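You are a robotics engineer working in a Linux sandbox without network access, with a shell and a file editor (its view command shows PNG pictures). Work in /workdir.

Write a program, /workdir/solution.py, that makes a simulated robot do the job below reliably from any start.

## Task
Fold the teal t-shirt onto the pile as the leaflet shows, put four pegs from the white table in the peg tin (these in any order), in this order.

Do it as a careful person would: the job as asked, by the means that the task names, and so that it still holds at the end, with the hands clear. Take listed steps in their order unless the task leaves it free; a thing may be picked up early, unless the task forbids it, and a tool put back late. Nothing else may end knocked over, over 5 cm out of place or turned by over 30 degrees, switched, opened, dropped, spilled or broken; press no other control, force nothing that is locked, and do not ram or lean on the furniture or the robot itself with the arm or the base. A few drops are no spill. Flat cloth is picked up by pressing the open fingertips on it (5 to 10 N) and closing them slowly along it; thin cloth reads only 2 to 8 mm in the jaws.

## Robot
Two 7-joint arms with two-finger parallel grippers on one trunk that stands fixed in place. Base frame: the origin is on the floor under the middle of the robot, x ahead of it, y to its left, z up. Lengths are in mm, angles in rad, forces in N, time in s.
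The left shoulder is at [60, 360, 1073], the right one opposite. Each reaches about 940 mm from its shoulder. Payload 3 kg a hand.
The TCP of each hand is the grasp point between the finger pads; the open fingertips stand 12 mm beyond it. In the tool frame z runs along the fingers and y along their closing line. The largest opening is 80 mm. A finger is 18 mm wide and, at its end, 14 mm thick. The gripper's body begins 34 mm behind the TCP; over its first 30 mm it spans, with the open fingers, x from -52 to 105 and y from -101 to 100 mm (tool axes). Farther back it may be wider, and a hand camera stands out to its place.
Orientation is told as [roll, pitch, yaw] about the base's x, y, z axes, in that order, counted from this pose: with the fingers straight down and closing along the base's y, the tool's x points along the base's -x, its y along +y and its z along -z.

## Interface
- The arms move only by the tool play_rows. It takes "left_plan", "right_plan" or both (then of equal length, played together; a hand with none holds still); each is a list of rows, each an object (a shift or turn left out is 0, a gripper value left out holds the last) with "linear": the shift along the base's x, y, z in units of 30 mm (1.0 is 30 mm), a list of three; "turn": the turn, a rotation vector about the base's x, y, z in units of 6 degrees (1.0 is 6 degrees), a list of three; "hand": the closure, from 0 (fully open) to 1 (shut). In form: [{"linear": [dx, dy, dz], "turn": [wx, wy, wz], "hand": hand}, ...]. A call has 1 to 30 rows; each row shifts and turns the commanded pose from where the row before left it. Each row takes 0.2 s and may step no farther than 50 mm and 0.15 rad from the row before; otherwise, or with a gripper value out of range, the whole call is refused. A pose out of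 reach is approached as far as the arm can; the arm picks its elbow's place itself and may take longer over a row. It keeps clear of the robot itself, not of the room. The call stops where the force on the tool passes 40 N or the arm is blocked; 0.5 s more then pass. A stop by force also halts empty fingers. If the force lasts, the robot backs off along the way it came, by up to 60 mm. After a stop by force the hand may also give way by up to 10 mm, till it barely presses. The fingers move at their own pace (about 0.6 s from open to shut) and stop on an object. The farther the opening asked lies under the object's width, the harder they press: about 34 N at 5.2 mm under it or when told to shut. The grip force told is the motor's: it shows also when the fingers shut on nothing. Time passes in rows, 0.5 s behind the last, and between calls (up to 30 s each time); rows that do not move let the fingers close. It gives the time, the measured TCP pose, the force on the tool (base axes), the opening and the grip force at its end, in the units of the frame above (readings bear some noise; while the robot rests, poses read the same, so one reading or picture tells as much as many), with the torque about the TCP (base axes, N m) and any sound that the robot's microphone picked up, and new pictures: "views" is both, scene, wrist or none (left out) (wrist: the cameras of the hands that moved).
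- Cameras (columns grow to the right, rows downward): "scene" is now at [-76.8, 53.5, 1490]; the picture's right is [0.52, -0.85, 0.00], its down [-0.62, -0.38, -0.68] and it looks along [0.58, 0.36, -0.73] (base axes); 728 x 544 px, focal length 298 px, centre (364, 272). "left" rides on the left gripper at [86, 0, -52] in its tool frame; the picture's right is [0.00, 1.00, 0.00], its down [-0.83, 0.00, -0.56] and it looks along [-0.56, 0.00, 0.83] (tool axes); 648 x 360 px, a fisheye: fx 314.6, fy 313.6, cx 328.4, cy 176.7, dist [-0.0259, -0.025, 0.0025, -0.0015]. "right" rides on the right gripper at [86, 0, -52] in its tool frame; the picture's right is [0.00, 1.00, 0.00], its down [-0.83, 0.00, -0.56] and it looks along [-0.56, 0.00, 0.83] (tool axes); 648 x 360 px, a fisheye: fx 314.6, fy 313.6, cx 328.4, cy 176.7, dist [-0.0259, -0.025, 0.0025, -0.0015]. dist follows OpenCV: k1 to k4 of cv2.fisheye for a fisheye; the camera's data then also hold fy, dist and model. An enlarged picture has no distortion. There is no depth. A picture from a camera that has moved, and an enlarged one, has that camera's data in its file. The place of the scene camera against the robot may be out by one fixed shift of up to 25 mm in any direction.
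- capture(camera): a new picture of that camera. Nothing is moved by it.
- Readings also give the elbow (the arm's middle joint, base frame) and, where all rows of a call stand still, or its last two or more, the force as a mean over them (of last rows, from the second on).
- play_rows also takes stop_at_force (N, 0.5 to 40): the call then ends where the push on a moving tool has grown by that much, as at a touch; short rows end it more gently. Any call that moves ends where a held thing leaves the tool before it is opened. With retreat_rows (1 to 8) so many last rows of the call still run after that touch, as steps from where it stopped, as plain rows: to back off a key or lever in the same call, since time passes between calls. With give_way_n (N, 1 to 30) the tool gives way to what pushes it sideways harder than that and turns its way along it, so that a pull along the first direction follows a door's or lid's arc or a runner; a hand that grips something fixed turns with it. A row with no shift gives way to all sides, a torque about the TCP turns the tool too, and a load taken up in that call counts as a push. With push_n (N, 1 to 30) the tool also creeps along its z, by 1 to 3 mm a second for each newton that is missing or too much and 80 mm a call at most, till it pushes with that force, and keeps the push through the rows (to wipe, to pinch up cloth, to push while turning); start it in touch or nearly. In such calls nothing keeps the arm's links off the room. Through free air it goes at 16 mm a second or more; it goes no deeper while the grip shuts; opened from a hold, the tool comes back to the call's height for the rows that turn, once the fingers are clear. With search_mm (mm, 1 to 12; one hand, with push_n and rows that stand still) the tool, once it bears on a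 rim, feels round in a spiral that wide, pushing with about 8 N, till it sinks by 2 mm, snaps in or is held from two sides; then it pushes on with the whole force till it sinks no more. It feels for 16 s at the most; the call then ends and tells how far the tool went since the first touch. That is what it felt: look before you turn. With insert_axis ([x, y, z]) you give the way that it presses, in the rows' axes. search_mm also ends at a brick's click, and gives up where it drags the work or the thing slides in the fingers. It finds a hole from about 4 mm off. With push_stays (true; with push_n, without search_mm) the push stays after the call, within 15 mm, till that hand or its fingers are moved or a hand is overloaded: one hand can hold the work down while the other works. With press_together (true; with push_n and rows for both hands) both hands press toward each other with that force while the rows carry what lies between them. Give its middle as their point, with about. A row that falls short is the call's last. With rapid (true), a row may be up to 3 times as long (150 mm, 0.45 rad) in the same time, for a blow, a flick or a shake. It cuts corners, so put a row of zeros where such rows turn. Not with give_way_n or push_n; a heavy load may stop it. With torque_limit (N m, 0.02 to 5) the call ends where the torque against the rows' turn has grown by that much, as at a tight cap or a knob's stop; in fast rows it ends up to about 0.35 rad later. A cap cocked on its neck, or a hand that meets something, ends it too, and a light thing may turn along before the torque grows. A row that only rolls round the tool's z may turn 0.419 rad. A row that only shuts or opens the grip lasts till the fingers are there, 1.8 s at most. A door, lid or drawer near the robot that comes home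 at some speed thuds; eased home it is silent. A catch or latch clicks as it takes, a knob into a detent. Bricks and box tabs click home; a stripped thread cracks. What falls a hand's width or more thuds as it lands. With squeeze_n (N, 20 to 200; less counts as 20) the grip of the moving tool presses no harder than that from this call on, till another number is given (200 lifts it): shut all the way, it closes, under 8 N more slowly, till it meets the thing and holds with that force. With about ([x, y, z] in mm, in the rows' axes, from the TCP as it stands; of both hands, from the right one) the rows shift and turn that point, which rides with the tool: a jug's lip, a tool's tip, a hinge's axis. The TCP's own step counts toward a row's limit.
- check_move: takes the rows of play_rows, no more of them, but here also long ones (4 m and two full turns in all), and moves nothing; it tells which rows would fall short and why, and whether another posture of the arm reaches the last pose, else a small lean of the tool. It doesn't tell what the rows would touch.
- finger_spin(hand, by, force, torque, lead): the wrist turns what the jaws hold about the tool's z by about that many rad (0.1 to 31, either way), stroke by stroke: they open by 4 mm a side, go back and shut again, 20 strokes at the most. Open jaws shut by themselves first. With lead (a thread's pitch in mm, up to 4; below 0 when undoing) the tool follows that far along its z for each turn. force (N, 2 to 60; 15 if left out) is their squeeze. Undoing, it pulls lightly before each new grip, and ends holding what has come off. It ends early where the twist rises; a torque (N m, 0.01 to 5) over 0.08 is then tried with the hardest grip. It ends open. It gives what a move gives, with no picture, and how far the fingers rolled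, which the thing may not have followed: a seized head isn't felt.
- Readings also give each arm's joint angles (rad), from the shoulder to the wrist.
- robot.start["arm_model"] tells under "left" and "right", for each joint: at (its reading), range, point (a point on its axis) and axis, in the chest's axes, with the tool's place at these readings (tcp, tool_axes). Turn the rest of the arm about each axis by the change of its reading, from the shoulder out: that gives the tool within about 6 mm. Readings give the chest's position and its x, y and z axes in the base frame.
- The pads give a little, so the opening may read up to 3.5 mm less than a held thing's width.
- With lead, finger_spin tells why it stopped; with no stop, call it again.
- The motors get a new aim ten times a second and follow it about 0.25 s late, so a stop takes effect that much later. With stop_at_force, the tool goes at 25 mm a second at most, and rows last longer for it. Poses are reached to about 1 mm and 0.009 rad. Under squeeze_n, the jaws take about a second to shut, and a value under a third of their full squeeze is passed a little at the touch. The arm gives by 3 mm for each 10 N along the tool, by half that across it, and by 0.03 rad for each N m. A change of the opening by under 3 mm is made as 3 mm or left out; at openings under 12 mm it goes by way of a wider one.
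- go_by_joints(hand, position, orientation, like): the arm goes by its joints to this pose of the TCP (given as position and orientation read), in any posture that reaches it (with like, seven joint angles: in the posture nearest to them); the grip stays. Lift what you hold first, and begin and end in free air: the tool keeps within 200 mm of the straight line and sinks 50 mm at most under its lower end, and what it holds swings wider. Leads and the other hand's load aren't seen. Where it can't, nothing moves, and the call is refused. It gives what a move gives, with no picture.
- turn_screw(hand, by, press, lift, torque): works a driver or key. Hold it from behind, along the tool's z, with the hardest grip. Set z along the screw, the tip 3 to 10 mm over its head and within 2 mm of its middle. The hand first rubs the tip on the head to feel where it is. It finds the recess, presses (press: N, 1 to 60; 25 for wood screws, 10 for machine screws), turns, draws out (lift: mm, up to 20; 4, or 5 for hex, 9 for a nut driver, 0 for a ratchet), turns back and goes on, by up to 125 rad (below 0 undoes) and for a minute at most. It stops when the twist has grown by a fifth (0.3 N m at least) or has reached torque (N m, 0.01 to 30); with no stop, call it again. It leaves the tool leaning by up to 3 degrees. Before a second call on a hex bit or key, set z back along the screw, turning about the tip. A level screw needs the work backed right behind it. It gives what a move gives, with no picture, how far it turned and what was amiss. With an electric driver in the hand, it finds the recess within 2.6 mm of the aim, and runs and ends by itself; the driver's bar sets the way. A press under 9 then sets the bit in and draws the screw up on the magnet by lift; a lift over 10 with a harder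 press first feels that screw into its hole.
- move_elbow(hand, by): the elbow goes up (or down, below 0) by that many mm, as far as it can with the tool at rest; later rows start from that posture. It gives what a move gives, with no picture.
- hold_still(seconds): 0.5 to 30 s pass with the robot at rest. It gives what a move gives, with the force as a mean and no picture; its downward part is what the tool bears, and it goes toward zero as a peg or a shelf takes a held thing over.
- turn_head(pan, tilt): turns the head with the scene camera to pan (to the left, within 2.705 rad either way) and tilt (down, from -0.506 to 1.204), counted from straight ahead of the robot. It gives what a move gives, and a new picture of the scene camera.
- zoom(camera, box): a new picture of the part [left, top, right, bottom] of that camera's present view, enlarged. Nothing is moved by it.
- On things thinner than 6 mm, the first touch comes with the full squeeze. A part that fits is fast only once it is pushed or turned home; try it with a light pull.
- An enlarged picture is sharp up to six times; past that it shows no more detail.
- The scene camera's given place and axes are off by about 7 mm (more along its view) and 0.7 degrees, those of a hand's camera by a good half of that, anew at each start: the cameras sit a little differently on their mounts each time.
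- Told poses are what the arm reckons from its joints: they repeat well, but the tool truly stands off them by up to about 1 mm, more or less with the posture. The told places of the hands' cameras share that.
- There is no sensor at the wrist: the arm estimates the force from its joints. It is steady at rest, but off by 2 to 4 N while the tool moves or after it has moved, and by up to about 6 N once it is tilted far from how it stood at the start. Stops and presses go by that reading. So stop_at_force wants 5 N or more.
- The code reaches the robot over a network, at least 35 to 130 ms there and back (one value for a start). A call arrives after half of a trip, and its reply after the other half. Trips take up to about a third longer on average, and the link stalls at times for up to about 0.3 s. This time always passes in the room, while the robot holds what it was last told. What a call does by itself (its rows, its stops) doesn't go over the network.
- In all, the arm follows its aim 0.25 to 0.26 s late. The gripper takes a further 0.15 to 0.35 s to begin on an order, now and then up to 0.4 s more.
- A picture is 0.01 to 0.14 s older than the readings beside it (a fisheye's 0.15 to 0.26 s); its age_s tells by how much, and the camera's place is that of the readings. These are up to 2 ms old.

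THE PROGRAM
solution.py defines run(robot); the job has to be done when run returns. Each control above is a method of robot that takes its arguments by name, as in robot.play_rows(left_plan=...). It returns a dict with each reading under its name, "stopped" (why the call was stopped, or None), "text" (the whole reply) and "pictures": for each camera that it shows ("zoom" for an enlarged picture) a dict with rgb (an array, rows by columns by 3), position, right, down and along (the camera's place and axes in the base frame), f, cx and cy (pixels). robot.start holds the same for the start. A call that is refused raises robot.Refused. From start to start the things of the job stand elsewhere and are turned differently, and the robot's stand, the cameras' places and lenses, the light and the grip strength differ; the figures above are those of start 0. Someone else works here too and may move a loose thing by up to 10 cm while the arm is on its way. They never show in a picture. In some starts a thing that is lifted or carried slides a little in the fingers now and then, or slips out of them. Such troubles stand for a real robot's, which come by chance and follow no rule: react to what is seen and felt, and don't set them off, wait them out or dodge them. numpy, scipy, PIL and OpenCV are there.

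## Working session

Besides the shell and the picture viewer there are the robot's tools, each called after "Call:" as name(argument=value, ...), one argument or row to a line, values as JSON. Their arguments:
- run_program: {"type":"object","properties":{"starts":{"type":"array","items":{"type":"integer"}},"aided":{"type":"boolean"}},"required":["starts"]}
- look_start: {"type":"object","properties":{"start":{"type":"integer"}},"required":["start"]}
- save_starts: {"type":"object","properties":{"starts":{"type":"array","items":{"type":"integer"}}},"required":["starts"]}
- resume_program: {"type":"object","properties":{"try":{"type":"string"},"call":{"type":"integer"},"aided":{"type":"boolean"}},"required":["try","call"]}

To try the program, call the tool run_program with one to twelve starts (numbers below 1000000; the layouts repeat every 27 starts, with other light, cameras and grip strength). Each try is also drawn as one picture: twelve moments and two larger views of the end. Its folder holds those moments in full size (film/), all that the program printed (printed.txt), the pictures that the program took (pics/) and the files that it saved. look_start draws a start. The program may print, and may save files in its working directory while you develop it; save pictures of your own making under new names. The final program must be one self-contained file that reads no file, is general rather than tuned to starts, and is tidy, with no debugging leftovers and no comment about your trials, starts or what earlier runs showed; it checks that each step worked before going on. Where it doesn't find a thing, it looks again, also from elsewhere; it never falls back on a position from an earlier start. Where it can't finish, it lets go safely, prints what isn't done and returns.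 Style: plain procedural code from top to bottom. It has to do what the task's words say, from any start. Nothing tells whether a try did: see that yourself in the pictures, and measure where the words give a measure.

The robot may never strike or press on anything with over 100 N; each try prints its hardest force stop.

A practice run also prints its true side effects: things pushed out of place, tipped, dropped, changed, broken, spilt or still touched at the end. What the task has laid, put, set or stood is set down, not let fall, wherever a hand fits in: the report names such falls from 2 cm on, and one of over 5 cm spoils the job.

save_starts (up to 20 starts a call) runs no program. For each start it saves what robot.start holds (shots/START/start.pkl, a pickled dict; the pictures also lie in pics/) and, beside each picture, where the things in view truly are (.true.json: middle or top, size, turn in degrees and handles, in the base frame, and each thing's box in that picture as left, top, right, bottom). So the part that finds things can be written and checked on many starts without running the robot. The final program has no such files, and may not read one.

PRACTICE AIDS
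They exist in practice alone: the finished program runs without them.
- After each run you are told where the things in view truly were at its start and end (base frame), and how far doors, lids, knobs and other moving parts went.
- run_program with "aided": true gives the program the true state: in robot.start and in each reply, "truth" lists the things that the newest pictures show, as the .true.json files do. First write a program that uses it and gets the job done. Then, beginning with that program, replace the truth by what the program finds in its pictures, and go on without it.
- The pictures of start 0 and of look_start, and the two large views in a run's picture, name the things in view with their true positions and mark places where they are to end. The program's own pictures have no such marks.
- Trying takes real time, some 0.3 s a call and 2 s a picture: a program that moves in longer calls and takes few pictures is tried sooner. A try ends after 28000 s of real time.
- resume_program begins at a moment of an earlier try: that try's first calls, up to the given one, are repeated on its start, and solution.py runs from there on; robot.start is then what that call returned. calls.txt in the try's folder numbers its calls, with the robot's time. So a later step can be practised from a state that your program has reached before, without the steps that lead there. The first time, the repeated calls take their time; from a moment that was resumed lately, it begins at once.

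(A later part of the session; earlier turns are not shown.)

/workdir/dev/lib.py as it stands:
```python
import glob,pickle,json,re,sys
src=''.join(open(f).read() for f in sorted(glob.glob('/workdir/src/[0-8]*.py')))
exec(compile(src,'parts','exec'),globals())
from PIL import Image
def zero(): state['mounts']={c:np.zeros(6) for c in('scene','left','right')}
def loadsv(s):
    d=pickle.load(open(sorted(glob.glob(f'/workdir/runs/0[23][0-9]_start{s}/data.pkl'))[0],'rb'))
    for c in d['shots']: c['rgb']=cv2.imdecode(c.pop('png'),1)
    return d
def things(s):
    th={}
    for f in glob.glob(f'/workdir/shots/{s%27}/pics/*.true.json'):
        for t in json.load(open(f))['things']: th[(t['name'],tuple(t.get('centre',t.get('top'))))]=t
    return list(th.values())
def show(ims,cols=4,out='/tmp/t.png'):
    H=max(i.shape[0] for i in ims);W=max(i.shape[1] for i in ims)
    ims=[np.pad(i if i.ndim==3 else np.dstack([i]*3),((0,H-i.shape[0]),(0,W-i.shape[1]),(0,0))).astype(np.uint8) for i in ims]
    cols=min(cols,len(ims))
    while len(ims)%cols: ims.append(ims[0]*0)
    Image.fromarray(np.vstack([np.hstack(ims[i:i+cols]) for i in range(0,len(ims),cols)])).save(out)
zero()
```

```bash
cd /workdir/src; cat 75_spread.py 80_fold.py
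```

```text
# ---------------------------------------------------------------- taking hold of cloth

def holds_cloth(hand):
    return state["opening"][hand] == 0 and 0.8 < reading(hand, "opening") < 20


def pinch(bites, opening=28):
    """Press the open fingertips on the cloth at these poses, shut them and lift a little."""
    def above(height, jaws=np.nan):
        return {hand: [np.r_[pose[:2], pose[2] + height, pose[3:6], jaws]] for hand, pose in bites.items()}

    bites = {hand: with_reach(hand, pose) for hand, pose in bites.items()}
    move({hand: above(50, opening)[hand] + above(12)[hand] for hand in bites})
    if move(above(0), step=6):
        set_jaws(bites, 0, squeeze_n=200)
    move(above(15), step=15)
    return all(holds_cloth(hand) for hand in bites)


def let_go(*hands, opening=32):
    """Open the hands where they are and lift them."""
    set_jaws(hands, opening)
    move({hand: [raised(hand, 880)] for hand in hands}, step=35)


def take_corner(hand, corner, outward, yaw, inset=9, window=90):
    """Find a corner of the shirt again with the hand's camera, and pinch it that far inside its edge."""
    if not reaches(hand, corner):
        yaw = bearing(corner - SHOULDER[hand])
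    yaw = easy_yaw(hand, corner, yaw, 360)
    for again in range(3):
        move({hand: [raised(hand, 880), at(corner, 880, yaw, opening=28)]})
        corner = best_bite(shirt_mask(photo(hand)), corner, outward, yaw, window, (11 + 4 * again, inset + 2 * again))
        if corner is None or not reaches(hand, corner, 22):
            return False
        if pinch({hand: at(corner, TABLE + TIP - min(again, 1), yaw)}, max(inset, 11) + 13 + 3 * again):
            return True
        let_go(hand)
    return False


def take_pair(corners, inset):
    """Pinch two corners, each given with its outward direction: the left one with the left hand."""
    corners = dict(zip(HANDS, sorted(corners, key=lambda corner: -corner[0][1])))
    for hand, other in (HANDS, HANDS[::-1]):
        corner, outward = corners[hand]
        if not reaches(hand, corner - 15 * outward, 15):
            if take_corner(other, corner, outward, bearing(-outward)):
                goal = state["hem"] + [-220, 120 * SIDE[hand]]
                move({other: [raised(other, 800), at(goal, 800), at(goal, 775)]}, step=30)
            return False
    first, second = sorted(HANDS, key=lambda hand: corners[hand][0][0])
    return take_in_turn(first, corners[first], second, corners[second], inset)


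def take_in_turn(first, near, second, far, inset):
    """Pinch the nearer corner, draw it aside if it is in the other arm's way, and pinch the farther one."""
    line = near[0] - far[0]
    if not take_corner(first, *near, bearing(-line), inset):
        return False
    aside = 90 * SIDE[first] + np.clip(wrap(bearing(line) - 90 * SIDE[first]), -55, 55)
    if abs(wrap(aside - bearing(line))) > 3:
        place = far[0] + (np.linalg.norm(line) - 30) * heading(aside)
        move({first: [at(place, TABLE + 45, easy_yaw(first, place, aside + 180, 360))]}, step=25)
    return take_corner(second, *far, aside, inset) and holds_cloth(first)


# ---------------------------------------------------------------- spreading the shirt

def choose_work_place():
    """Find where the spread shirt's hem can lie: clear of the other things, and within reach of both hands."""
    things = within(MAP, state["tin"], TIN) | within(MAP, state["pile"], PILE, 8)
    state["clear"] = gap_to(things | (gap_to(state["leaflet"]) < 28))
    options = np.array([(edge_at(y) + depth, y) for depth in range(200, 451, 5) for y in range(-200, 201, 10)])
    options = options[[all(reaches(hand, place + [-22, 60 * SIDE[hand]]) for hand in HANDS) for place in options]]
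    if abs(bearing(state["inward"])) > 12 or not len(options):
        raise GiveUp("no part of the table is within reach of both hands")
    room = on_map(state["clear"], options[:, None] - SHIRT).min(1)
    score = 3 * np.minimum(room, 18) + 0.2 * np.minimum(room, 45) + 0.3 * options[:, 0] - 0.04 * np.abs(options[:, 1])
    state["hem"] = options[np.argmax(score)]


def work_area():
    return (np.abs(MAP[..., 1] - state["hem"][1]) < 330) & (MAP[..., 0] < state["hem"][0] + 100)


def pair(x, z, width, way=90.0, y=None):
    """The two hands' poses on a line through the work place, the left hand toward that direction."""
    middle = np.array([x, state["hem"][1] if y is None else y])
    return {hand: at(middle + SIDE[hand] * width / 2 * heading(way), z, way - 90 - 90 * SIDE[hand]) for hand in HANDS}


def move_pair(waypoints, step):
    """Take both hands through these pairs of poses. Tells whether they got there and still hold the shirt."""
    arrived = move({hand: [poses[hand] for poses in waypoints] for hand in HANDS}, step)
    return arrived and all(holds_cloth(hand) for hand in HANDS)


def trail(hand):
    """Lift the shirt clear of the table by one hand, and lay it out in a line toward that hand's side."""
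    side, y = SIDE[hand], state["hem"][1]
    lanes = edge_at(y) + np.arange(150, 40, -10)
    line = np.stack([np.zeros(12), np.linspace(y - 260, y + 260, 12)], -1)
    x = max(lanes, key=lambda lane: min(90, on_map(state["clear"], line + [lane, 0]).min()))
    start = pose_now(hand)
    move({hand: [raised(hand, 1000), at((start[:2] + [x, y]) / 2, 1300, -90 * side)]}, step=40)
    other = HANDS[hand == "left"]
    if holds_cloth(hand):
        move({hand: [at([x, y + 330 * side], 1300)]}, step=35)
        clear_pegs(work_area(), [other])
        move({hand: [at([x, y - 230 * side], 1300), at([x, y + 270 * side], 815)]}, step=35)
    return holds_cloth(hand)


def take_ends(mask):
    """Get two ends of a crumpled shirt: a tip of it, and then the tip that trails farthest behind that one."""
    points = MAP[mask]
    hand = "left" if reaches("left", points.mean(0)) else "right"
    other = HANDS[hand == "left"]
    outward = heading((160 - 55 * state["tries"]) * SIDE[hand])
    tip = best_bite(mask, points.mean(0), outward, bearing(-outward), 300, (11, 16))
    if tip is None or not take_corner(hand, tip, outward, bearing(-outward), 16) or not trail(hand):
        return False
    points = MAP[look_at_shirt([other])]
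    offsets = points - pose_now(hand)[:2]
    farthest = np.argmax(np.linalg.norm(offsets, axis=1))
    outward = unit(offsets[farthest])
    return take_corner(other, points[farthest], outward, bearing(-outward), 16) and holds_cloth(hand)


def hang(z, widest):
    """Lift the shirt by both hands and draw it taut between them. Gives their distance, or None if it is lost."""
    width = min(distance(pose_now("left"), pose_now("right")) - 10, widest)
    x = edge_at(state["hem"][1]) + 120
    if not move_pair([{hand: raised(hand, 800) for hand in HANDS}, pair(x + 40, 950, width), pair(x, z, width)], 35):
        return None
    slack = reading("right", "ft_force")[1] - reading("left", "ft_force")[1]
    while width < widest:
        width = min(width + 20, widest)
        if not move_pair([pair(x, z, width)], 10):
            return None
        if reading("right", "ft_force")[1] - reading("left", "ft_force")[1] > slack + 8:
            return width - 15
    return width


def lay(length, width):
    """Draw the hanging shirt over the table's edge, so that it comes to lie flat, and let it go."""
    edge, (x, y) = edge_at(state["hem"][1]), state["hem"]
    last = width
    while last > 290 and on_map(state["clear"], [[x, y + last / 2], [x, y - last / 2]]).min() < 25:
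        last -= 10
    top = TABLE + length
    held = move_pair([pair(edge - 35, top + 10, width), pair(edge - 40, top - 140, width), pair(edge + 15, top - 190, width),
                      pair(edge + 0.38 * (x - edge), (top + TABLE) / 2 - 35, width), pair(x - 140, 870, width),
                      pair(x - 25, 800, last), pair(x - 15, 780, last)], 25)
    if held:
        let_go(*HANDS)
    return held


def swap_hands(width):
    """Lay the hem down pointing away from the robot and take it again the other way round."""
    x, y = edge_at(state["hem"][1]) + 200, state["hem"][1]
    if not move_pair([pair(x, 1200, width, 140, y - 170), pair(x, 900, width, 160, y + 20), pair(x, 775, width, 180, y + 150)], 30):
        return False
    near, far = (pose_now(hand)[:2] + [0, 15] for hand in HANDS)
    let_go(*HANDS)
    park(*HANDS)
    return take_in_turn("right", (near, heading(135)), "left", (far, heading(45)), HEM_BITE)


def corners_of(shape, point, outward):
    """Both of the pattern's mirrored corners as they lie, each with its outward direction."""
    ends = [laid(shape, np.array([point, point - 20 * unit(outward)]) * [1, side]) for side in (1, -1)]
    return [(corner, unit(corner - inner)) for corner, inner in ends]


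def stick_out(mask, corners):
    """Whether the mask ends at each of these corners."""
    points = MAP[mask]
    nearby = [(points[np.linalg.norm(points - corner, axis=1) < 90] - corner) @ outward for corner, outward in corners]
    return all(len(offsets) and -45 < offsets.max() < 30 for offsets in nearby)


def spread_by_hem():
    """With both hem corners in the hands, lay the shirt face down with its collar toward the robot."""
    width = hang(1200, 315)
    if width and flower_shows(*(pose_now("left")[:3] + pose_now("right")[:3]) / 2):
        width = hang(1200, 315) if swap_hands(width) else None
    return bool(width) and lay(450, width)


def put_down():
    """Lower whatever the hands still hold onto the work place and let it go."""
    for hand in HANDS:
        if holds_cloth(hand):
            place = [edge_at(state["hem"][1]) + 180, state["hem"][1] + 150 * SIDE[hand]]
            move({hand: [at(place, max(pose_now(hand)[2], 820)), at(place, 820)]}, step=35)
        if state["opening"][hand] == 0:
            let_go(hand)
        park(hand)


def spread():
    """Take the next step toward an open shirt. Tells whether it has been laid out by its hem."""
    state["tries"] += 1
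    mask = look_at_shirt()
    shape, misfit = fit_shirt(mask, [(way, far) for way in range(0, 360, 15) for far in range(0, 200, 25)] + [(0, 400)])
    hem, cuffs = corners_of(shape, np.array([0, 160]), [-1, 1]), corners_of(shape, np.array([325, 239]), [0.3, 1])
    note(mask, shape, misfit, stick_out(mask, hem), stick_out(mask, cuffs))
    if misfit < 0.25 and stick_out(mask, hem):
        if take_pair(hem, HEM_BITE) and spread_by_hem():
            return True
    elif take_pair(cuffs, 9) if misfit < 0.25 and stick_out(mask, cuffs) else take_ends(mask):
        width = hang(1100, 520)
        if width:
            lay(335, width)
    put_down()
    return False

# ---------------------------------------------------------------- smoothing and folding the shirt

def on_side(shape, hand, points):
    """Where points of the pattern lie on that hand's side of the flat shirt."""
    return laid(shape, np.array(points) * [1, -SIDE[hand]])


def brush_sleeve(hand, shape):
    """Hold the shirt down with the other hand and brush a sleeve outward with the open fingertips."""
    other = HANDS[hand == "left"]
    start, end = on_side(shape, hand, [(330, 110), (275, 275)])
    hold, way = on_side(shape, other, (290, 90)), bearing(end - start)
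    yaws = easy_yaw(hand, start, way + 180, 360), -90 * SIDE[other]
    ways = {hand: [at(start, z, yaws[0], opening=50) for z in (860, TABLE + 40, TABLE + 18)],
            other: [at(hold, z, yaws[1], opening=50) for z in (860, TABLE + 30, TABLE + TIP + 1)]}
    move({name: [raised(name, 860)] + poses[:2] for name, poses in ways.items()})
    move({name: poses[2:] for name, poses in ways.items()}, step=8)
    move({hand: [at(end, TABLE + 18)]}, step=15)
    move({name: [raised(name, 860)] for name in HANDS})


def brush_hem(shape):
    """Brush the hem outward with both hands, in case a strip of it lies folded back."""
    def over(along, z):
        return {hand: at(on_side(shape, hand, (along, 118)), TABLE + z, wrap(shape[2] - 180), opening=60) for hand in HANDS}

    move({hand: [raised(hand, 860), over(75, 120)[hand], over(75, 40)[hand], over(65, 20)[hand]] for hand in HANDS})
    move({hand: [over(-18, 20)[hand]] for hand in HANDS}, step=12)
    move({hand: [raised(hand, 860)] for hand in HANDS})


def smooth():
    """Brush the sleeves flat. Gives the shirt's shape if it then lies open and face down."""
    for attempt in range(4):
        mask = look_at_shirt()
        shape, bare = fit_flat(mask)
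        sleeve = [(265, 190), (290, 205), (315, 225), (335, 225), (350, 200)]
        rolled = [hand for hand in HANDS if not on_map(mask, on_side(shape, hand, sleeve)).all()]
        note(mask, shape, bare, ''.join(h[0] for h in rolled), hemline(shape, mask))
        if bare > 0.15 or np.count_nonzero(state["flower"] & mask) > 500:
            return None
        if attempt == 0 and (state['v']['stroke'] or not rolled and bare > 0.05):
            brush_hem(shape)
        elif not rolled or attempt == 3:
            return shape if bare < 0.07 else None
        else:
            for hand in rolled:
                brush_sleeve(hand, shape)


def arc(start, end, height, count=8):
    """Poses that carry a flap over from one pose to another."""
    poses = []
    for angle in np.linspace(0, np.pi, count + 1)[1:]:
        pose = start + (end - start) * (1 - np.cos(angle)) / 2
        pose[2] += height * np.sin(angle)
        poses.append(pose)
    return poses


def turn_in(hand, shape, point, outward, along, short, drop):
    """Take the corner of the shirt near a point of the pattern and lay it over the side's fold line."""
    corner, farther = on_side(shape, hand, [point, np.add(point, outward)])
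    across = heading(shape[2] - 90 * SIDE[hand])
    if not take_corner(hand, corner, unit(farther - corner), shape[2] - 180, 10, 70):
        return False
    start = pose_now(hand)
    reach = (start[:2] - shape[:2]) @ across
    end = at(on_side(shape, hand, (along, 180 - reach + short)), TABLE + drop, start[3], opening=0)
    log('flap', reach - 90, (start[:2] - shape[:2]) @ heading(shape[2]) + 225)
    held = move({hand: arc(start, end, 0.6 * (reach - 90))}, step=20) and holds_cloth(hand)
    set_jaws([hand], 26)
    move({hand: [at(end[:2] - 15 * across, end[2] + 25), at(end, 880)]}, step=25)
    return held


def side_lines(shape, mask):
    """How far the shirt reaches from its middle line to the right hand's side and to the left, from hem to shoulder."""
    points = in_pattern(shape, mask)
    bands = [points[np.abs(points[:, 0] - along) < 15, 1] for along in range(30, 400, 30)]
    return {hand: np.array([(-SIDE[hand] * band).max(initial=0) for band in bands]) for hand in HANDS}


def fold_sides(shape):
    """Fold the wearer's left side and sleeve in, then the right. Tells whether an even strip is left."""
    for hand in ("right", "left"):
        hem, sleeve = ((15, 145), (-0.6, 1), 12, state['v']['hem'], 32), ((325, 235), (0.4, 1), *state['v']['sleeve'], 40)
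        turn_in(hand, shape, *hem)
        for attempt in range(4):
            mask = look_at_shirt()
            lines = side_lines(shape, mask)
            note(mask, shape, lines[hand][::2].astype(int))
            if attempt == 3 or lines[hand].max() < 115:
                break
            turn_in(hand, shape, *(sleeve if lines[hand][7:].max() > 150 else hem))
        if lines[hand].max() > 125:
            return False
    width = lines["left"] + lines["right"]
    log('width', width.astype(int))
    return 140 < width.min() and width.max() < 210


def close_pair(middle, z, way, width, lean=0.0, apart=12.0):
    """Poses for both hands side by side, leaning apart to clear each other and forward by that angle."""
    return {hand: at(middle + SIDE[hand] * width / 2 * heading(way + 90), z, way - 90 * SIDE[hand],
                     lean * heading(way) - apart * SIDE[hand] * heading(way + 90)) for hand in HANDS}


def far_end(mask, way):
    """The middle of the far edge of the folded shirt, and its width there."""
    axes = np.array([heading(way), heading(way + 90)])
    points = MAP[mask] @ axes.T
    band = points[np.abs(points[:, 0] - points[:, 0].max() + 45) < 20, 1]
    low, high = np.percentile(band, [0.5, 99.5])
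    ends = [points[np.abs(points[:, 1] - (low + high) / 2 - offset) < 8, 0].max(initial=0) for offset in (-55, 55)]
    return np.array([min(ends), (low + high) / 2]) @ axes, high - low


def take_end(middle, way, z, opening):
    """Pinch the folded shirt with both hands side by side."""
    for depth in (0, 8, 14):
        place = middle + depth * heading(way) * (1 if z > PILE_TOP else -1)
        move({hand: [raised(hand, 900), pose] for hand, pose in close_pair(place, 900, way, 240).items()})
        if pinch(close_pair(place, z - depth / 8, way, 124), opening):
            return True
        let_go(*HANDS)
        park(*HANDS)
    return False


def fold_hem(shape):
    """Fold the hem up to the collar."""
    way = wrap(shape[2] - 180)
    hem, width = far_end(look_at_shirt(), way)
    if not take_end(hem - 16 * heading(way), way, TABLE + 14, 28):
        return False
    ends = close_pair(laid(shape, [412, 0]), TABLE + 50, way, 124, 20)
    arcs = zip(*(arc(pose_now(hand), ends[hand], 135, 10) for hand in HANDS))
    held = move_pair([dict(zip(HANDS, poses)) for poses in arcs], 25)
    let_go(*HANDS, opening=34)
    return held
```

```bash
cd /workdir/src; cat 85_stack.py 99_dev.py; cat ../dev/ed.py ../dev/f.sh ../dev/notes.py; ls ../dev
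```

```text
# ---------------------------------------------------------------- laying the folded shirt on the pile

def on_pile(along, across=0.0):
    return state["pile"]["middle"] + along * heading(state["pile"]["angle"]) + across * heading(state["pile"]["angle"] + 90)


def drape(lift, shift):
    """Lift the folded shirt by its fold, touch the pile's far edge with its collar and draw it over the pile."""
    def over(along, z, lean, width=126):
        return close_pair(on_pile(along + shift[0], shift[1]), PILE_TOP + z, state["pile"]["angle"], width, lean, 19)

    if not move_pair(lift + [over(125, 250, 10), over(120, 215, 10), over(25, 135, 15), over(-75, 55, 25), over(-110, 36, 25)], state['v']['speed']):
        return False
    set_jaws(HANDS, 30)
    move_pair([over(-137, 70, 25), over(-137, 130, 25, 240)], 25)
    move({hand: [raised(hand, 1000)] for hand in HANDS})
    park(*HANDS)
    return True


def overhangs():
    """How far the shirt reaches beyond the pile's far, left, near and right edge, and how well it fills its outline."""
    pile = state["pile"]
    move({"right": [viewpoint([*pile["middle"], PILE_TOP], easy_yaw("right", pile["middle"], pile["angle"] + 180, 360), 34, 340)]})
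    picture = photo("right")
    points = MAP[shirt_mask(picture, PILE_TOP + 15)] - pile["middle"]
    park("right")
    if len(points) < 1000:
        return np.full(4, np.inf), 0.0
    reach = np.percentile(points @ heading(pile["angle"] + np.arange(0, 360, 90)), 97, axis=0) / 0.94
    fill = len(points) * MAP_STEP ** 2 / (reach[0] + reach[2]) / (reach[1] + reach[3])
    state['last'] = picture; note(np.zeros(1, bool), 0, (reach - np.tile(PILE_REACH, 2)).astype(int), fill, centre=pile['middle'], half=170, z=797., pts=[on_pile(i * 114, j * 95) for i in np.linspace(-1, 1, 15) for j in np.linspace(-1, 1, 15) if max(abs(i), abs(j)) == 1])
    return reach - np.tile(PILE_REACH, 2), fill


def turn_onto_pile(way):
    """Lay the folded shirt on the pile the other side up, and again if it is off. Tells whether it lies true."""
    fold = far_end(look_at_shirt(), way)[0]
    if not take_end(fold - 16 * heading(way), way, TABLE + 16, 34):
        return False
    lift = [close_pair(fold - back * heading(way), TABLE + z, way, 126) for back, z in ((20, 70), (80, 200), (100, 290))]
    if not drape(lift, [0, 0]):
        return False
    over, fill = overhangs()
    scene_photo(state['pile']['middle'], 170, 790); note(np.zeros(1, bool), centre=state['pile']['middle'], half=170, z=795.)
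    return np.abs(over).max() < 20

import time as _time, pickle as _pickle
_t0=_time.time()
def log(*a):
    with open('log.txt','a') as f: print(f"[{state['readings']['time']:.0f}s {_time.time()-_t0:.0f}r]",*[np.round(x,1).tolist() if isinstance(x,(np.ndarray,float)) else x for x in a],file=f)
_call=call
def call(control,**a):
    r=_call(control,**a); state['n']=state.get('n',0)+1
    bad=[k for k in r if 'out of reach' in k]
    if control in('play_rows',):
        hs=[h for h in HANDS if h+'_plan' in a]
        log('#%d'%state['n'],*[f"{h[0]} {np.round(pose_now(h)[:6]).astype(int).tolist()} F{r[h+'_ft_force']} o{r[h+'_opening']} g{r[h+'_grasp_force']}"+(" J%s"%np.round(r[h+'_joint angles'],1).tolist() if bad or abs(r[h+'_joint angles'][2])>0.6 else "") for h in hs],(r['stopped'] or '')[:110],*[k[:30]+str(r[k])[:150] for k in bad])
    return r
def truth(name):
    return [t for t in state['readings'].get('truth',[]) if t['name']==name]
def begin0(robot):
    state.update(white={},tries=-1,twist=0,robot=robot,readings=dict(robot.start),opening={h:(80.0 if robot.start[h+'_opening']>70 else 0.0 if robot.start[h+'_grasp_force']>10 else robot.start[h+'_opening']) for h in HANDS},mounts={c:np.zeros(6) for c in('scene','left','right')})
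_sp=scene_photo
def scene_photo(*a):
    state['last']=_sp(*a); return state['last']
def note(mask,*a,pts=None,z=743.,centre=None,half=330):
    t=truth('teal t-shirt'); t={k:t[0].get(k) for k in('own_corners','neck','lies_open','top_z')} if t else None
    state['k']=state.get('k',0)+1; log('NOTE',state['k'],*a,t)
    _pickle.dump(dict(mask=np.packbits(mask),a=a,t=t,edge=state['edge'],hem=state.get('hem'),n=state['n']),open('note%02d.pkl'%state['k'],'wb'))
    k=half/300; xy=grid([state['edge'][0]+220,state['hem'][1]] if centre is None else centre,half,k); im=top_view(state['last'],xy,z).copy()
    if pts is None and len(a) and np.shape(a[0])==(5,): pts=laid(a[0],SHIRT)
    for q in ([] if pts is None else pts): cv2.circle(im,tuple(((xy[0,0]-q)/k)[::-1].astype(int).tolist()),1,(255,0,0),-1)
    cv2.putText(im,' '.join('%.2f'%x if isinstance(x,float) else str(x)[:22] for x in a[1:]),(2,30),0,0.9,(255,255,0),2)
    cv2.imwrite('note%02d.jpg'%state['k'],im[...,::-1])
def prep(robot):
    begin0(robot); calibrate()
    seen,pegs=survey(); locate('pile','yellow',find_pile,seen); locate('tin','red',find_tin,seen)
    choose_work_place(); log('EDGE',state['edge'],'hem',state['hem'],'pile',state['pile']['middle'],state['pile']['angle'],'tin',state['tin']['middle'])
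def dump(name='state.pkl'):
    _pickle.dump({k:v for k,v in state.items() if k not in('robot','readings','last')},open(name,'wb')); log('DUMP',name,state['n'])
IDS={109400642: 0, 104040621: 1, 107899949: 2, 107840547: 3, 104160389: 4, 102760661: 5, 106380316: 6, 103700939: 7, 107760340: 8, 101130925: 9, 101260904: 10, 102540187: 11, 102110407: 12, 109020159: 13, 108270344: 14, 107120305: 15, 101279964: 16, 109130986: 17, 107430252: 18, 105580085: 19, 103810908: 20, 106140023: 21, 106550617: 22, 106950227: 23, 104980164: 24, 100860626: 25, 100530762: 26}
def ident(robot):
    return IDS.get(int(round(robot.start["right_position"][2]*10))*10000+int(round(robot.start["left_position"][2]*10))%10000,-1)
def hemline(shape,mask):
    p=in_pattern(shape,mask); return np.array([p[np.abs(p[:,1]-v)<8,0].min(initial=99) for v in(-135,-70,0,70,135)]).astype(int)
def sub(f,a,b,n=1):
    p='/workdir/src/'+f; s=open(p).read(); assert s.count(a)>=1,(f,a); open(p,'w').write(s.replace(a,b) if n==0 else s.replace(a,b,n))
def fn(f,name,new):
    """replace a top-level function"""
    import re
    p='/workdir/src/'+f; s=open(p).read()
    m=re.search(r'^def %s\(.*?(?=^def |^# ----|\Z)'%name,s,re.S|re.M); assert m,(f,name)
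    tail=s[m.end():]; open(p,'w').write(s[:m.start()]+((new.strip('\n')+('\n\n\n' if tail else '\n')) if new else '')+tail)
def add(f,new):
    p='/workdir/src/'+f; s=open(p).read().rstrip('\n'); open(p,'w').write(s+'\n\n\n'+new.strip('\n')+'\n')
f(){ sed -e 's/F\[\([^,]*\), \([^,]*\), \([^]]*\)\]/F\1,\2,\3/g; s/ g[0-9.]*//g; s/, /,/g; s/^\[\([0-9]*\)s [0-9]*r\]/\1/' /workdir/runs/$1/log.txt | cut -c1-${2:-170}; }
from lib import *
from view import load
import os
def pic_before(d,n,kind='zoom'):
    fs=[f for f in sorted(glob.glob(d+'/pics/*.png')) if int(os.path.basename(f).split('_')[0])<=n and f.endswith(kind+'.png')]
    return fs
def calls_pics(d,kind):
    return sorted(glob.glob(d+'/pics/*_'+kind+'.png'),key=lambda f:int(os.path.basename(f).split('_')[0]))
def tile(nt,half,s):
    im=nt['view']; xy=nt['xy']; k=xy[2]
    for name,pts,col in nt.get('marks',[]):
        for q in np.reshape(pts,(-1,2)): cv2.circle(im,tuple(((xy[:2]-q)/k)[::-1].astype(int).tolist()),1 if len(pts)>10 else 3,col,-1)
    return cv2.resize(im,(s,s),interpolation=cv2.INTER_AREA)
if __name__=='__main__':
    rows=[]; S=int(sys.argv[2]) if len(sys.argv)>2 else 300
    sel=eval('slice(%s)'%sys.argv[3]) if len(sys.argv)>3 else slice(None)
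    for p in sys.argv[1].split(','):
      for d in sorted(glob.glob('/workdir/runs/'+p)):
        row=[]
        for f in sorted(glob.glob(d+'/note*.jpg'))[sel]:
            im=cv2.resize(cv2.imread(f)[...,::-1],(S,S),interpolation=cv2.INTER_AREA).copy(); cv2.putText(im,d.split('start')[-1]+':'+f[-6:-4],(2,S-6),0,0.5,(255,255,0),1); row.append(im)
        rows.append(row)
    n=int(sys.argv[4]) if len(sys.argv)>4 else 0
    if n: show([i for r in rows for i in r],n)
    else:
        n=max(map(len,rows)); show([i for r in rows for i in r+[np.zeros((S,S,3))]*(n-len(r))],n)
def pic(d,n):
    calls=[l.split() for l in open(d+'/calls.txt')]
    fs=sorted(glob.glob(d+'/pics/*.png'),key=lambda f:int(os.path.basename(f).split('_')[0]))[3:]
    f=fs[[int(c[0]) for c in calls if len(c)>3 and c[3] in('zoom','capture','turn_head')].index(n)]; k=f[:-4].split('_')[-1]
    return dict(load(f),camera='scene' if k=='zoom' else k,file=f)
def restore(d,name='state.pkl'): state.update(pickle.load(open(d+'/'+name,'rb')))
cal_test.py
ed.py
f.sh
layouts.py
lib.py
mk.sh
mont.py
notes.py
src_033
src_035
sv.py
t_cal.py
t_cal2.py
t_cal3.py
t_col.py
t_hem.py
t_pad.py
t_sv.py
view.py
xlib.py
z.sh
```

```bash
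cd /workdir; ls runs | tail -14; ls runs/037_start4; . dev/f.sh; f 037_start4 200 | tail -75
```

```text
036_start5
036_start7
037_start1
037_start10
037_start11
037_start14
037_start16
037_start18
037_start19
037_start21
037_start3
037_start4
037_start5
037_start7
calls.txt
dock.pkl
film
film.png
hem.pkl
laid.pkl
log.txt
note01.jpg
note01.pkl
note02.jpg
note02.pkl
note03.jpg
note03.pkl
note04.jpg
note04.pkl
note05.jpg
note05.pkl
note06.jpg
note06.pkl
note07.jpg
note07.pkl
note08.jpg
note08.pkl
note09.jpg
note09.pkl
note10.jpg
note10.pkl
note11.jpg
note11.pkl
note12.jpg
note12.pkl
pics
printed.txt
sides.pkl
smooth.pkl
solution.py
state.pkl
304 #191 l [799,51,762,-88,1,-12] F2.8,0.4,-1.3 o3.2 r [803,-74,766,92,0,12] F-0.2,-0.7,-2.0 o2.8 
310 #192 l [390,42,790,-88,20,-12] F2.6,1.0,-1.8 o3.2 J[1.4,0.5,-0.7,2.7,-0.5,-0.4,-0.2] r [395,-81,791,92,19,13] F0.0,-0.1,-1.9 o2.8 J[1.2,0.5,-0.6,2.7,-0.5,-0.4,-0.4] 
311 #193 l [391,43,790,-88,20,-12] F3.0,1.1,-2.0 o34.0 J[1.4,0.5,-0.7,2.7,-0.5,-0.4,-0.2] r [396,-82,790,92,19,13] F0.3,0.0,-1.9 o33.8 J[1.2,0.5,-0.6,2.7,-0.5,-0.4,-0.4] 
313 #194 l [390,43,880,-88,20,-12] F2.5,0.9,-2.2 o34.0 J[1.7,0.1,-1.0,2.7,-0.5,-0.1,-0.3] r [396,-81,880,92,19,13] F-1.4,-1.1,-1.9 o33.8 J[1.7,0.1,-1.1,2.8,-0.4,-0.1,-0.6] 
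313 hem True
318 #195 l [390,600,1100,0,0,0] F1.2,-0.2,-0.2 o34.0 J[0.7,-1.0,-1.0,2.4,-0.8,1.5,0.0] r [389,-601,1100,0,0,0] F0.3,-1.7,-0.9 o33.8 J[0.6,-0.9,-1.0,2.4,-0.7,1.4,-0.0] 
318 POSTURE left [0.7,-1.0,-1.0,2.4,-0.8,1.5,0.0]
321 POSTURE right [0.6,-0.9,-1.0,2.4,-0.7,1.4,-0.0]
323 NOTE 9 [579.7,-13.6,181.6,0.0,400.0] {'own_corners': [[369.0,3.0,720.0],[373.0,-24.0,720.0],[494.0,41.0,751.0],[484.0,-72.0,757.0]],'neck': [404.0,-18.0,742.0],'lies_open': 0.27,'top_z': 781.0}
323 DUMP hem.pkl 199
323 dock (array([ 540.,-370.]),np.float64(5.0))
328 #203 r [757,-443,819,0,0,0] F-0.1,-1.3,-1.4 o80.0 
331 #204 r [758,-444,758,0,0,0] F0.6,-1.0,-1.9 o80.0 
334 #205 r [660,-412,757,5,0,0] F0.6,-0.7,-1.2 o80.0 
336 #206 r [675,-411,900,5,0,0] F-0.4,-0.9,-1.2 o80.0 
338 #207 r [390,-600,1100,0,0,0] F0.1,-1.1,-1.0 o80.0 
338 PILE 180 [533.0,-436.6] 7.0 [([536.0,-434.0,771.0],-83.0),([546.0,-438.0,750.0],-86.0)]
342 #209 r [549,-558,820,97,0,0] F-0.3,-1.6,-1.4 o80.0 
345 #210 r [547,-558,756,97,0,0] F-1.2,-1.8,-1.2 o80.0 
349 #211 r [549,-472,758,95,0,0] F0.1,-1.9,-1.9 o80.0 
351 #212 r [549,-487,901,95,0,0] F-0.7,-0.6,-1.1 o80.0 
354 #213 r [390,-601,1098,0,0,0] F0.4,-1.4,-2.2 o80.0 
354 PILE 90 [530.8,-367.4] 9.0 [([533.0,-365.0,771.0],-81.0),([543.0,-366.0,750.0],-83.0)]
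354 slid True
354 DUMP dock.pkl 214
358 #217 l [577,108,899,-88,0,-12] F0.2,2.6,-1.2 o34.0 r [584,-131,900,92,0,12] F-0.9,-1.5,-2.1 o80.0 
360 #218 l [580,50,769,-88,0,-12] F2.3,-1.2,-1.9 o34.0 r [582,-74,769,92,0,12] F0.8,-1.7,-2.2 o33.6 
361 #219 l [580,51,761,-88,0,-12] F2.1,2.0,10.5 o34.4 r [583,-74,760,92,0,12] F-1.4,-1.2,9.1 o34.0 
362 #220 l [579,49,762,-88,0,-12] F0.5,1.8,11.7 o5.2 r [584,-73,761,92,0,12] F0.0,-0.8,7.9 o2.4 
363 #221 l [579,52,765,-88,0,-12] F1.6,-0.2,-1.2 o5.0 r [581,-74,766,91,0,12] F1.0,0.2,-0.3 o2.0 
369 #222 l [625,-246,1032,-82,15,-20] F1.2,2.4,-1.2 o4.8 r [643,-371,1032,98,6,19] F-0.6,0.7,-1.2 o1.8 
373 #223 l [412,-322,818,-81,28,-15] F3.6,0.1,-0.8 o4.8 r [431,-447,819,99,21,22] F1.1,0.7,-0.9 o1.8 
374 #224 l [412,-322,818,-81,28,-15] F3.5,0.5,-0.8 o29.8 r [431,-447,819,99,22,23] F0.5,0.5,-1.1 o29.8 
376 #225 l [377,-270,911,-81,27,-15] F1.8,-1.0,-2.0 o29.8 r [414,-508,912,99,21,22] F-0.8,-0.2,-2.0 o29.8 
378 #226 l [377,-270,1001,-81,27,-15] F2.0,0.3,-0.4 o29.8 r [415,-508,999,99,21,22] F0.1,-0.4,-1.8 o29.8 
384 #227 l [388,599,1101,0,0,0] F1.6,1.3,-0.8 o29.8 J[0.4,-0.7,-0.8,2.4,-0.5,1.3,-0.2] r [390,-600,1101,0,0,0] F1.0,-1.8,-2.0 o29.8 
384 POSTURE left [0.4,-0.7,-0.8,2.4,-0.5,1.3,-0.2]
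386 POSTURE right [-1.0,-0.5,0.4,2.5,0.2,1.2,-0.8]
393 #230 r [491,-374,1030,189,33,5] F-1.0,-1.8,-1.9 o29.8 
399 #232 r [390,-601,1100,0,0,0] F0.1,-0.7,-0.7 o29.8 
399 NOTE 10 0 [-18,-6,40,-3] 0.9 {'own_corners': [[623.0,-324.0,802.0],[608.0,-408.0,787.0],[558.0,-329.0,799.0],[554.0,-415.0,807.0]],'neck': [610.0,-344.0,806.0],'lies_open': 0.26,'top_z': 820.0}
399 NOTE 11 {'own_corners': [[623.0,-324.0,802.0],[608.0,-408.0,787.0],[558.0,-329.0,799.0],[554.0,-415.0,807.0]],'neck': [610.0,-344.0,806.0],'lies_open': 0.26,'top_z': 820.0}
399 turn False
399 DUMP laid.pkl 233
399 FULL {'middle': array([ 537.58843699,-374.6064935 ]),'angle': np.float64(9.0),'misfit': np.float64(14.910736689718048)}
403 #235 r [519,-254,820,-81,3,-19] F0.5,-2.3,-1.1 o80.0 
406 #236 r [518,-254,764,-81,3,-20] F-0.1,-1.8,-1.2 o80.0 
409 #237 r [552,-320,766,-87,1,-20] F-0.5,-1.6,-0.9 o80.0 J[0.9,0.6,-0.6,2.3,0.1,0.4,1.8] stopped in row 11 (right hand): the force on the tool passed its limit at 40 N (the readings are from after th
411 #238 r [552,-304,901,-87,0,0] F0.7,-0.7,-1.4 o80.0 J[0.8,0.2,-0.7,2.4,0.2,0.6,1.5] 
414 #239 r [391,-600,1100,0,0,0] F0.0,-0.6,-1.6 o80.0 J[0.5,-0.8,-0.9,2.4,-0.6,1.4,-0.1] 
414 POSTURE right [0.5,-0.8,-0.9,2.4,-0.6,1.4,-0.1]
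418 PILE 270 [551.5,-429.5] 2.0 [([549.0,-421.0,771.0],-90.0),([558.0,-421.0,750.0],-90.0)]
421 #242 r [410,-434,821,2,18,1] F-1.0,-1.4,-1.7 o80.0 
424 #243 r [411,-435,764,2,18,1] F-0.3,-0.4,-0.8 o80.0 
426 #244 r [465,-438,768,1,20,1] F-0.4,-1.0,-1.2 o80.0 stopped in row 10 (right hand): the force on the tool passed its limit at 40 N (the readings are from after th
430 #245 r [450,-438,899,1,0,0] F-0.3,-1.4,-1.3 o80.0 J[1.6,0.7,-1.7,2.7,1.0,0.8,-0.9] 
432 #246 r [390,-600,1100,0,0,0] F0.0,-1.2,-1.7 o80.0 J[1.5,0.7,-2.3,2.4,0.6,1.3,-1.1] 
432 POSTURE right [1.5,0.7,-2.3,2.4,0.6,1.3,-1.1]
438 PILE 0 [590.2,-431.3] 2.0 [([589.0,-423.0,771.0],-89.0),([589.0,-422.0,750.0],-89.0)]
442 #249 r [586,-310,819,-88,0,-20] F0.0,-1.2,-1.2 o80.0 
445 #250 r [586,-310,765,-88,1,-20] F-0.3,-1.6,-1.1 o80.0 
447 #251 r [593,-340,766,-89,1,-20] F-3.1,3.8,7.9 o80.0 
449 #252 r [593,-326,897,-89,0,0] F0.5,-2.3,-2.1 o80.0 
453 #253 r [390,-599,1101,0,0,0] F-1.1,-1.0,-0.7 o80.0 J[0.3,-0.7,-0.8,2.4,-0.5,1.3,-0.2] 
453 POSTURE right [0.3,-0.7,-0.8,2.4,-0.5,1.3,-0.2]
456 PILE 270 [591.0,-449.4] -1.0 [([590.0,-440.0,771.0],-91.0),([588.0,-442.0,750.0],-92.0)]
459 #256 r [450,-447,820,-1,20,-1] F-0.6,-0.7,-1.5 o80.0 J[-1.0,0.3,0.9,2.8,0.8,-0.3,-1.0] 
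461 #257 r [450,-447,763,-1,20,0] F-0.1,-1.3,-1.8 o80.0 J[-1.0,0.6,0.8,2.8,0.7,-0.5,-1.0] 
463 #258 r [482,-446,768,-1,20,0] F-1.0,-0.8,-1.2 o80.0 J[-0.9,0.6,0.7,2.7,0.7,-0.4,-1.0] stopped in row 7 (right hand): the force on the tool passed its limit at 40 N (the readings are from after the
466 #259 r [468,-446,900,-1,0,0] F-1.0,-0.8,-0.1 o80.0 
468 #260 r [390,-600,1100,0,0,0] F0.2,-1.0,-1.0 o80.0 
468 PILE 0 [608.4,-447.2] -1.0 [([607.0,-438.0,771.0],-91.0),([605.0,-440.0,750.0],-91.0)]
468 back True
468 NOTE 12 {'own_corners': [[708.0,-418.0,800.0],[678.0,-498.0,786.0],[642.0,-412.0,799.0],[624.0,-496.0,807.0]],'neck': [692.0,-436.0,805.0],'lies_open': 0.26,'top_z': 819.0}
468 DUMP state.pkl 262
```

```bash
cd /workdir/dev; python3 notes.py '037_*' 250 '-5,None' 10; python3 -c "
from PIL import Image; print(Image.open('/tmp/t.png').size)"
```

```text
(2500, 1500)
```

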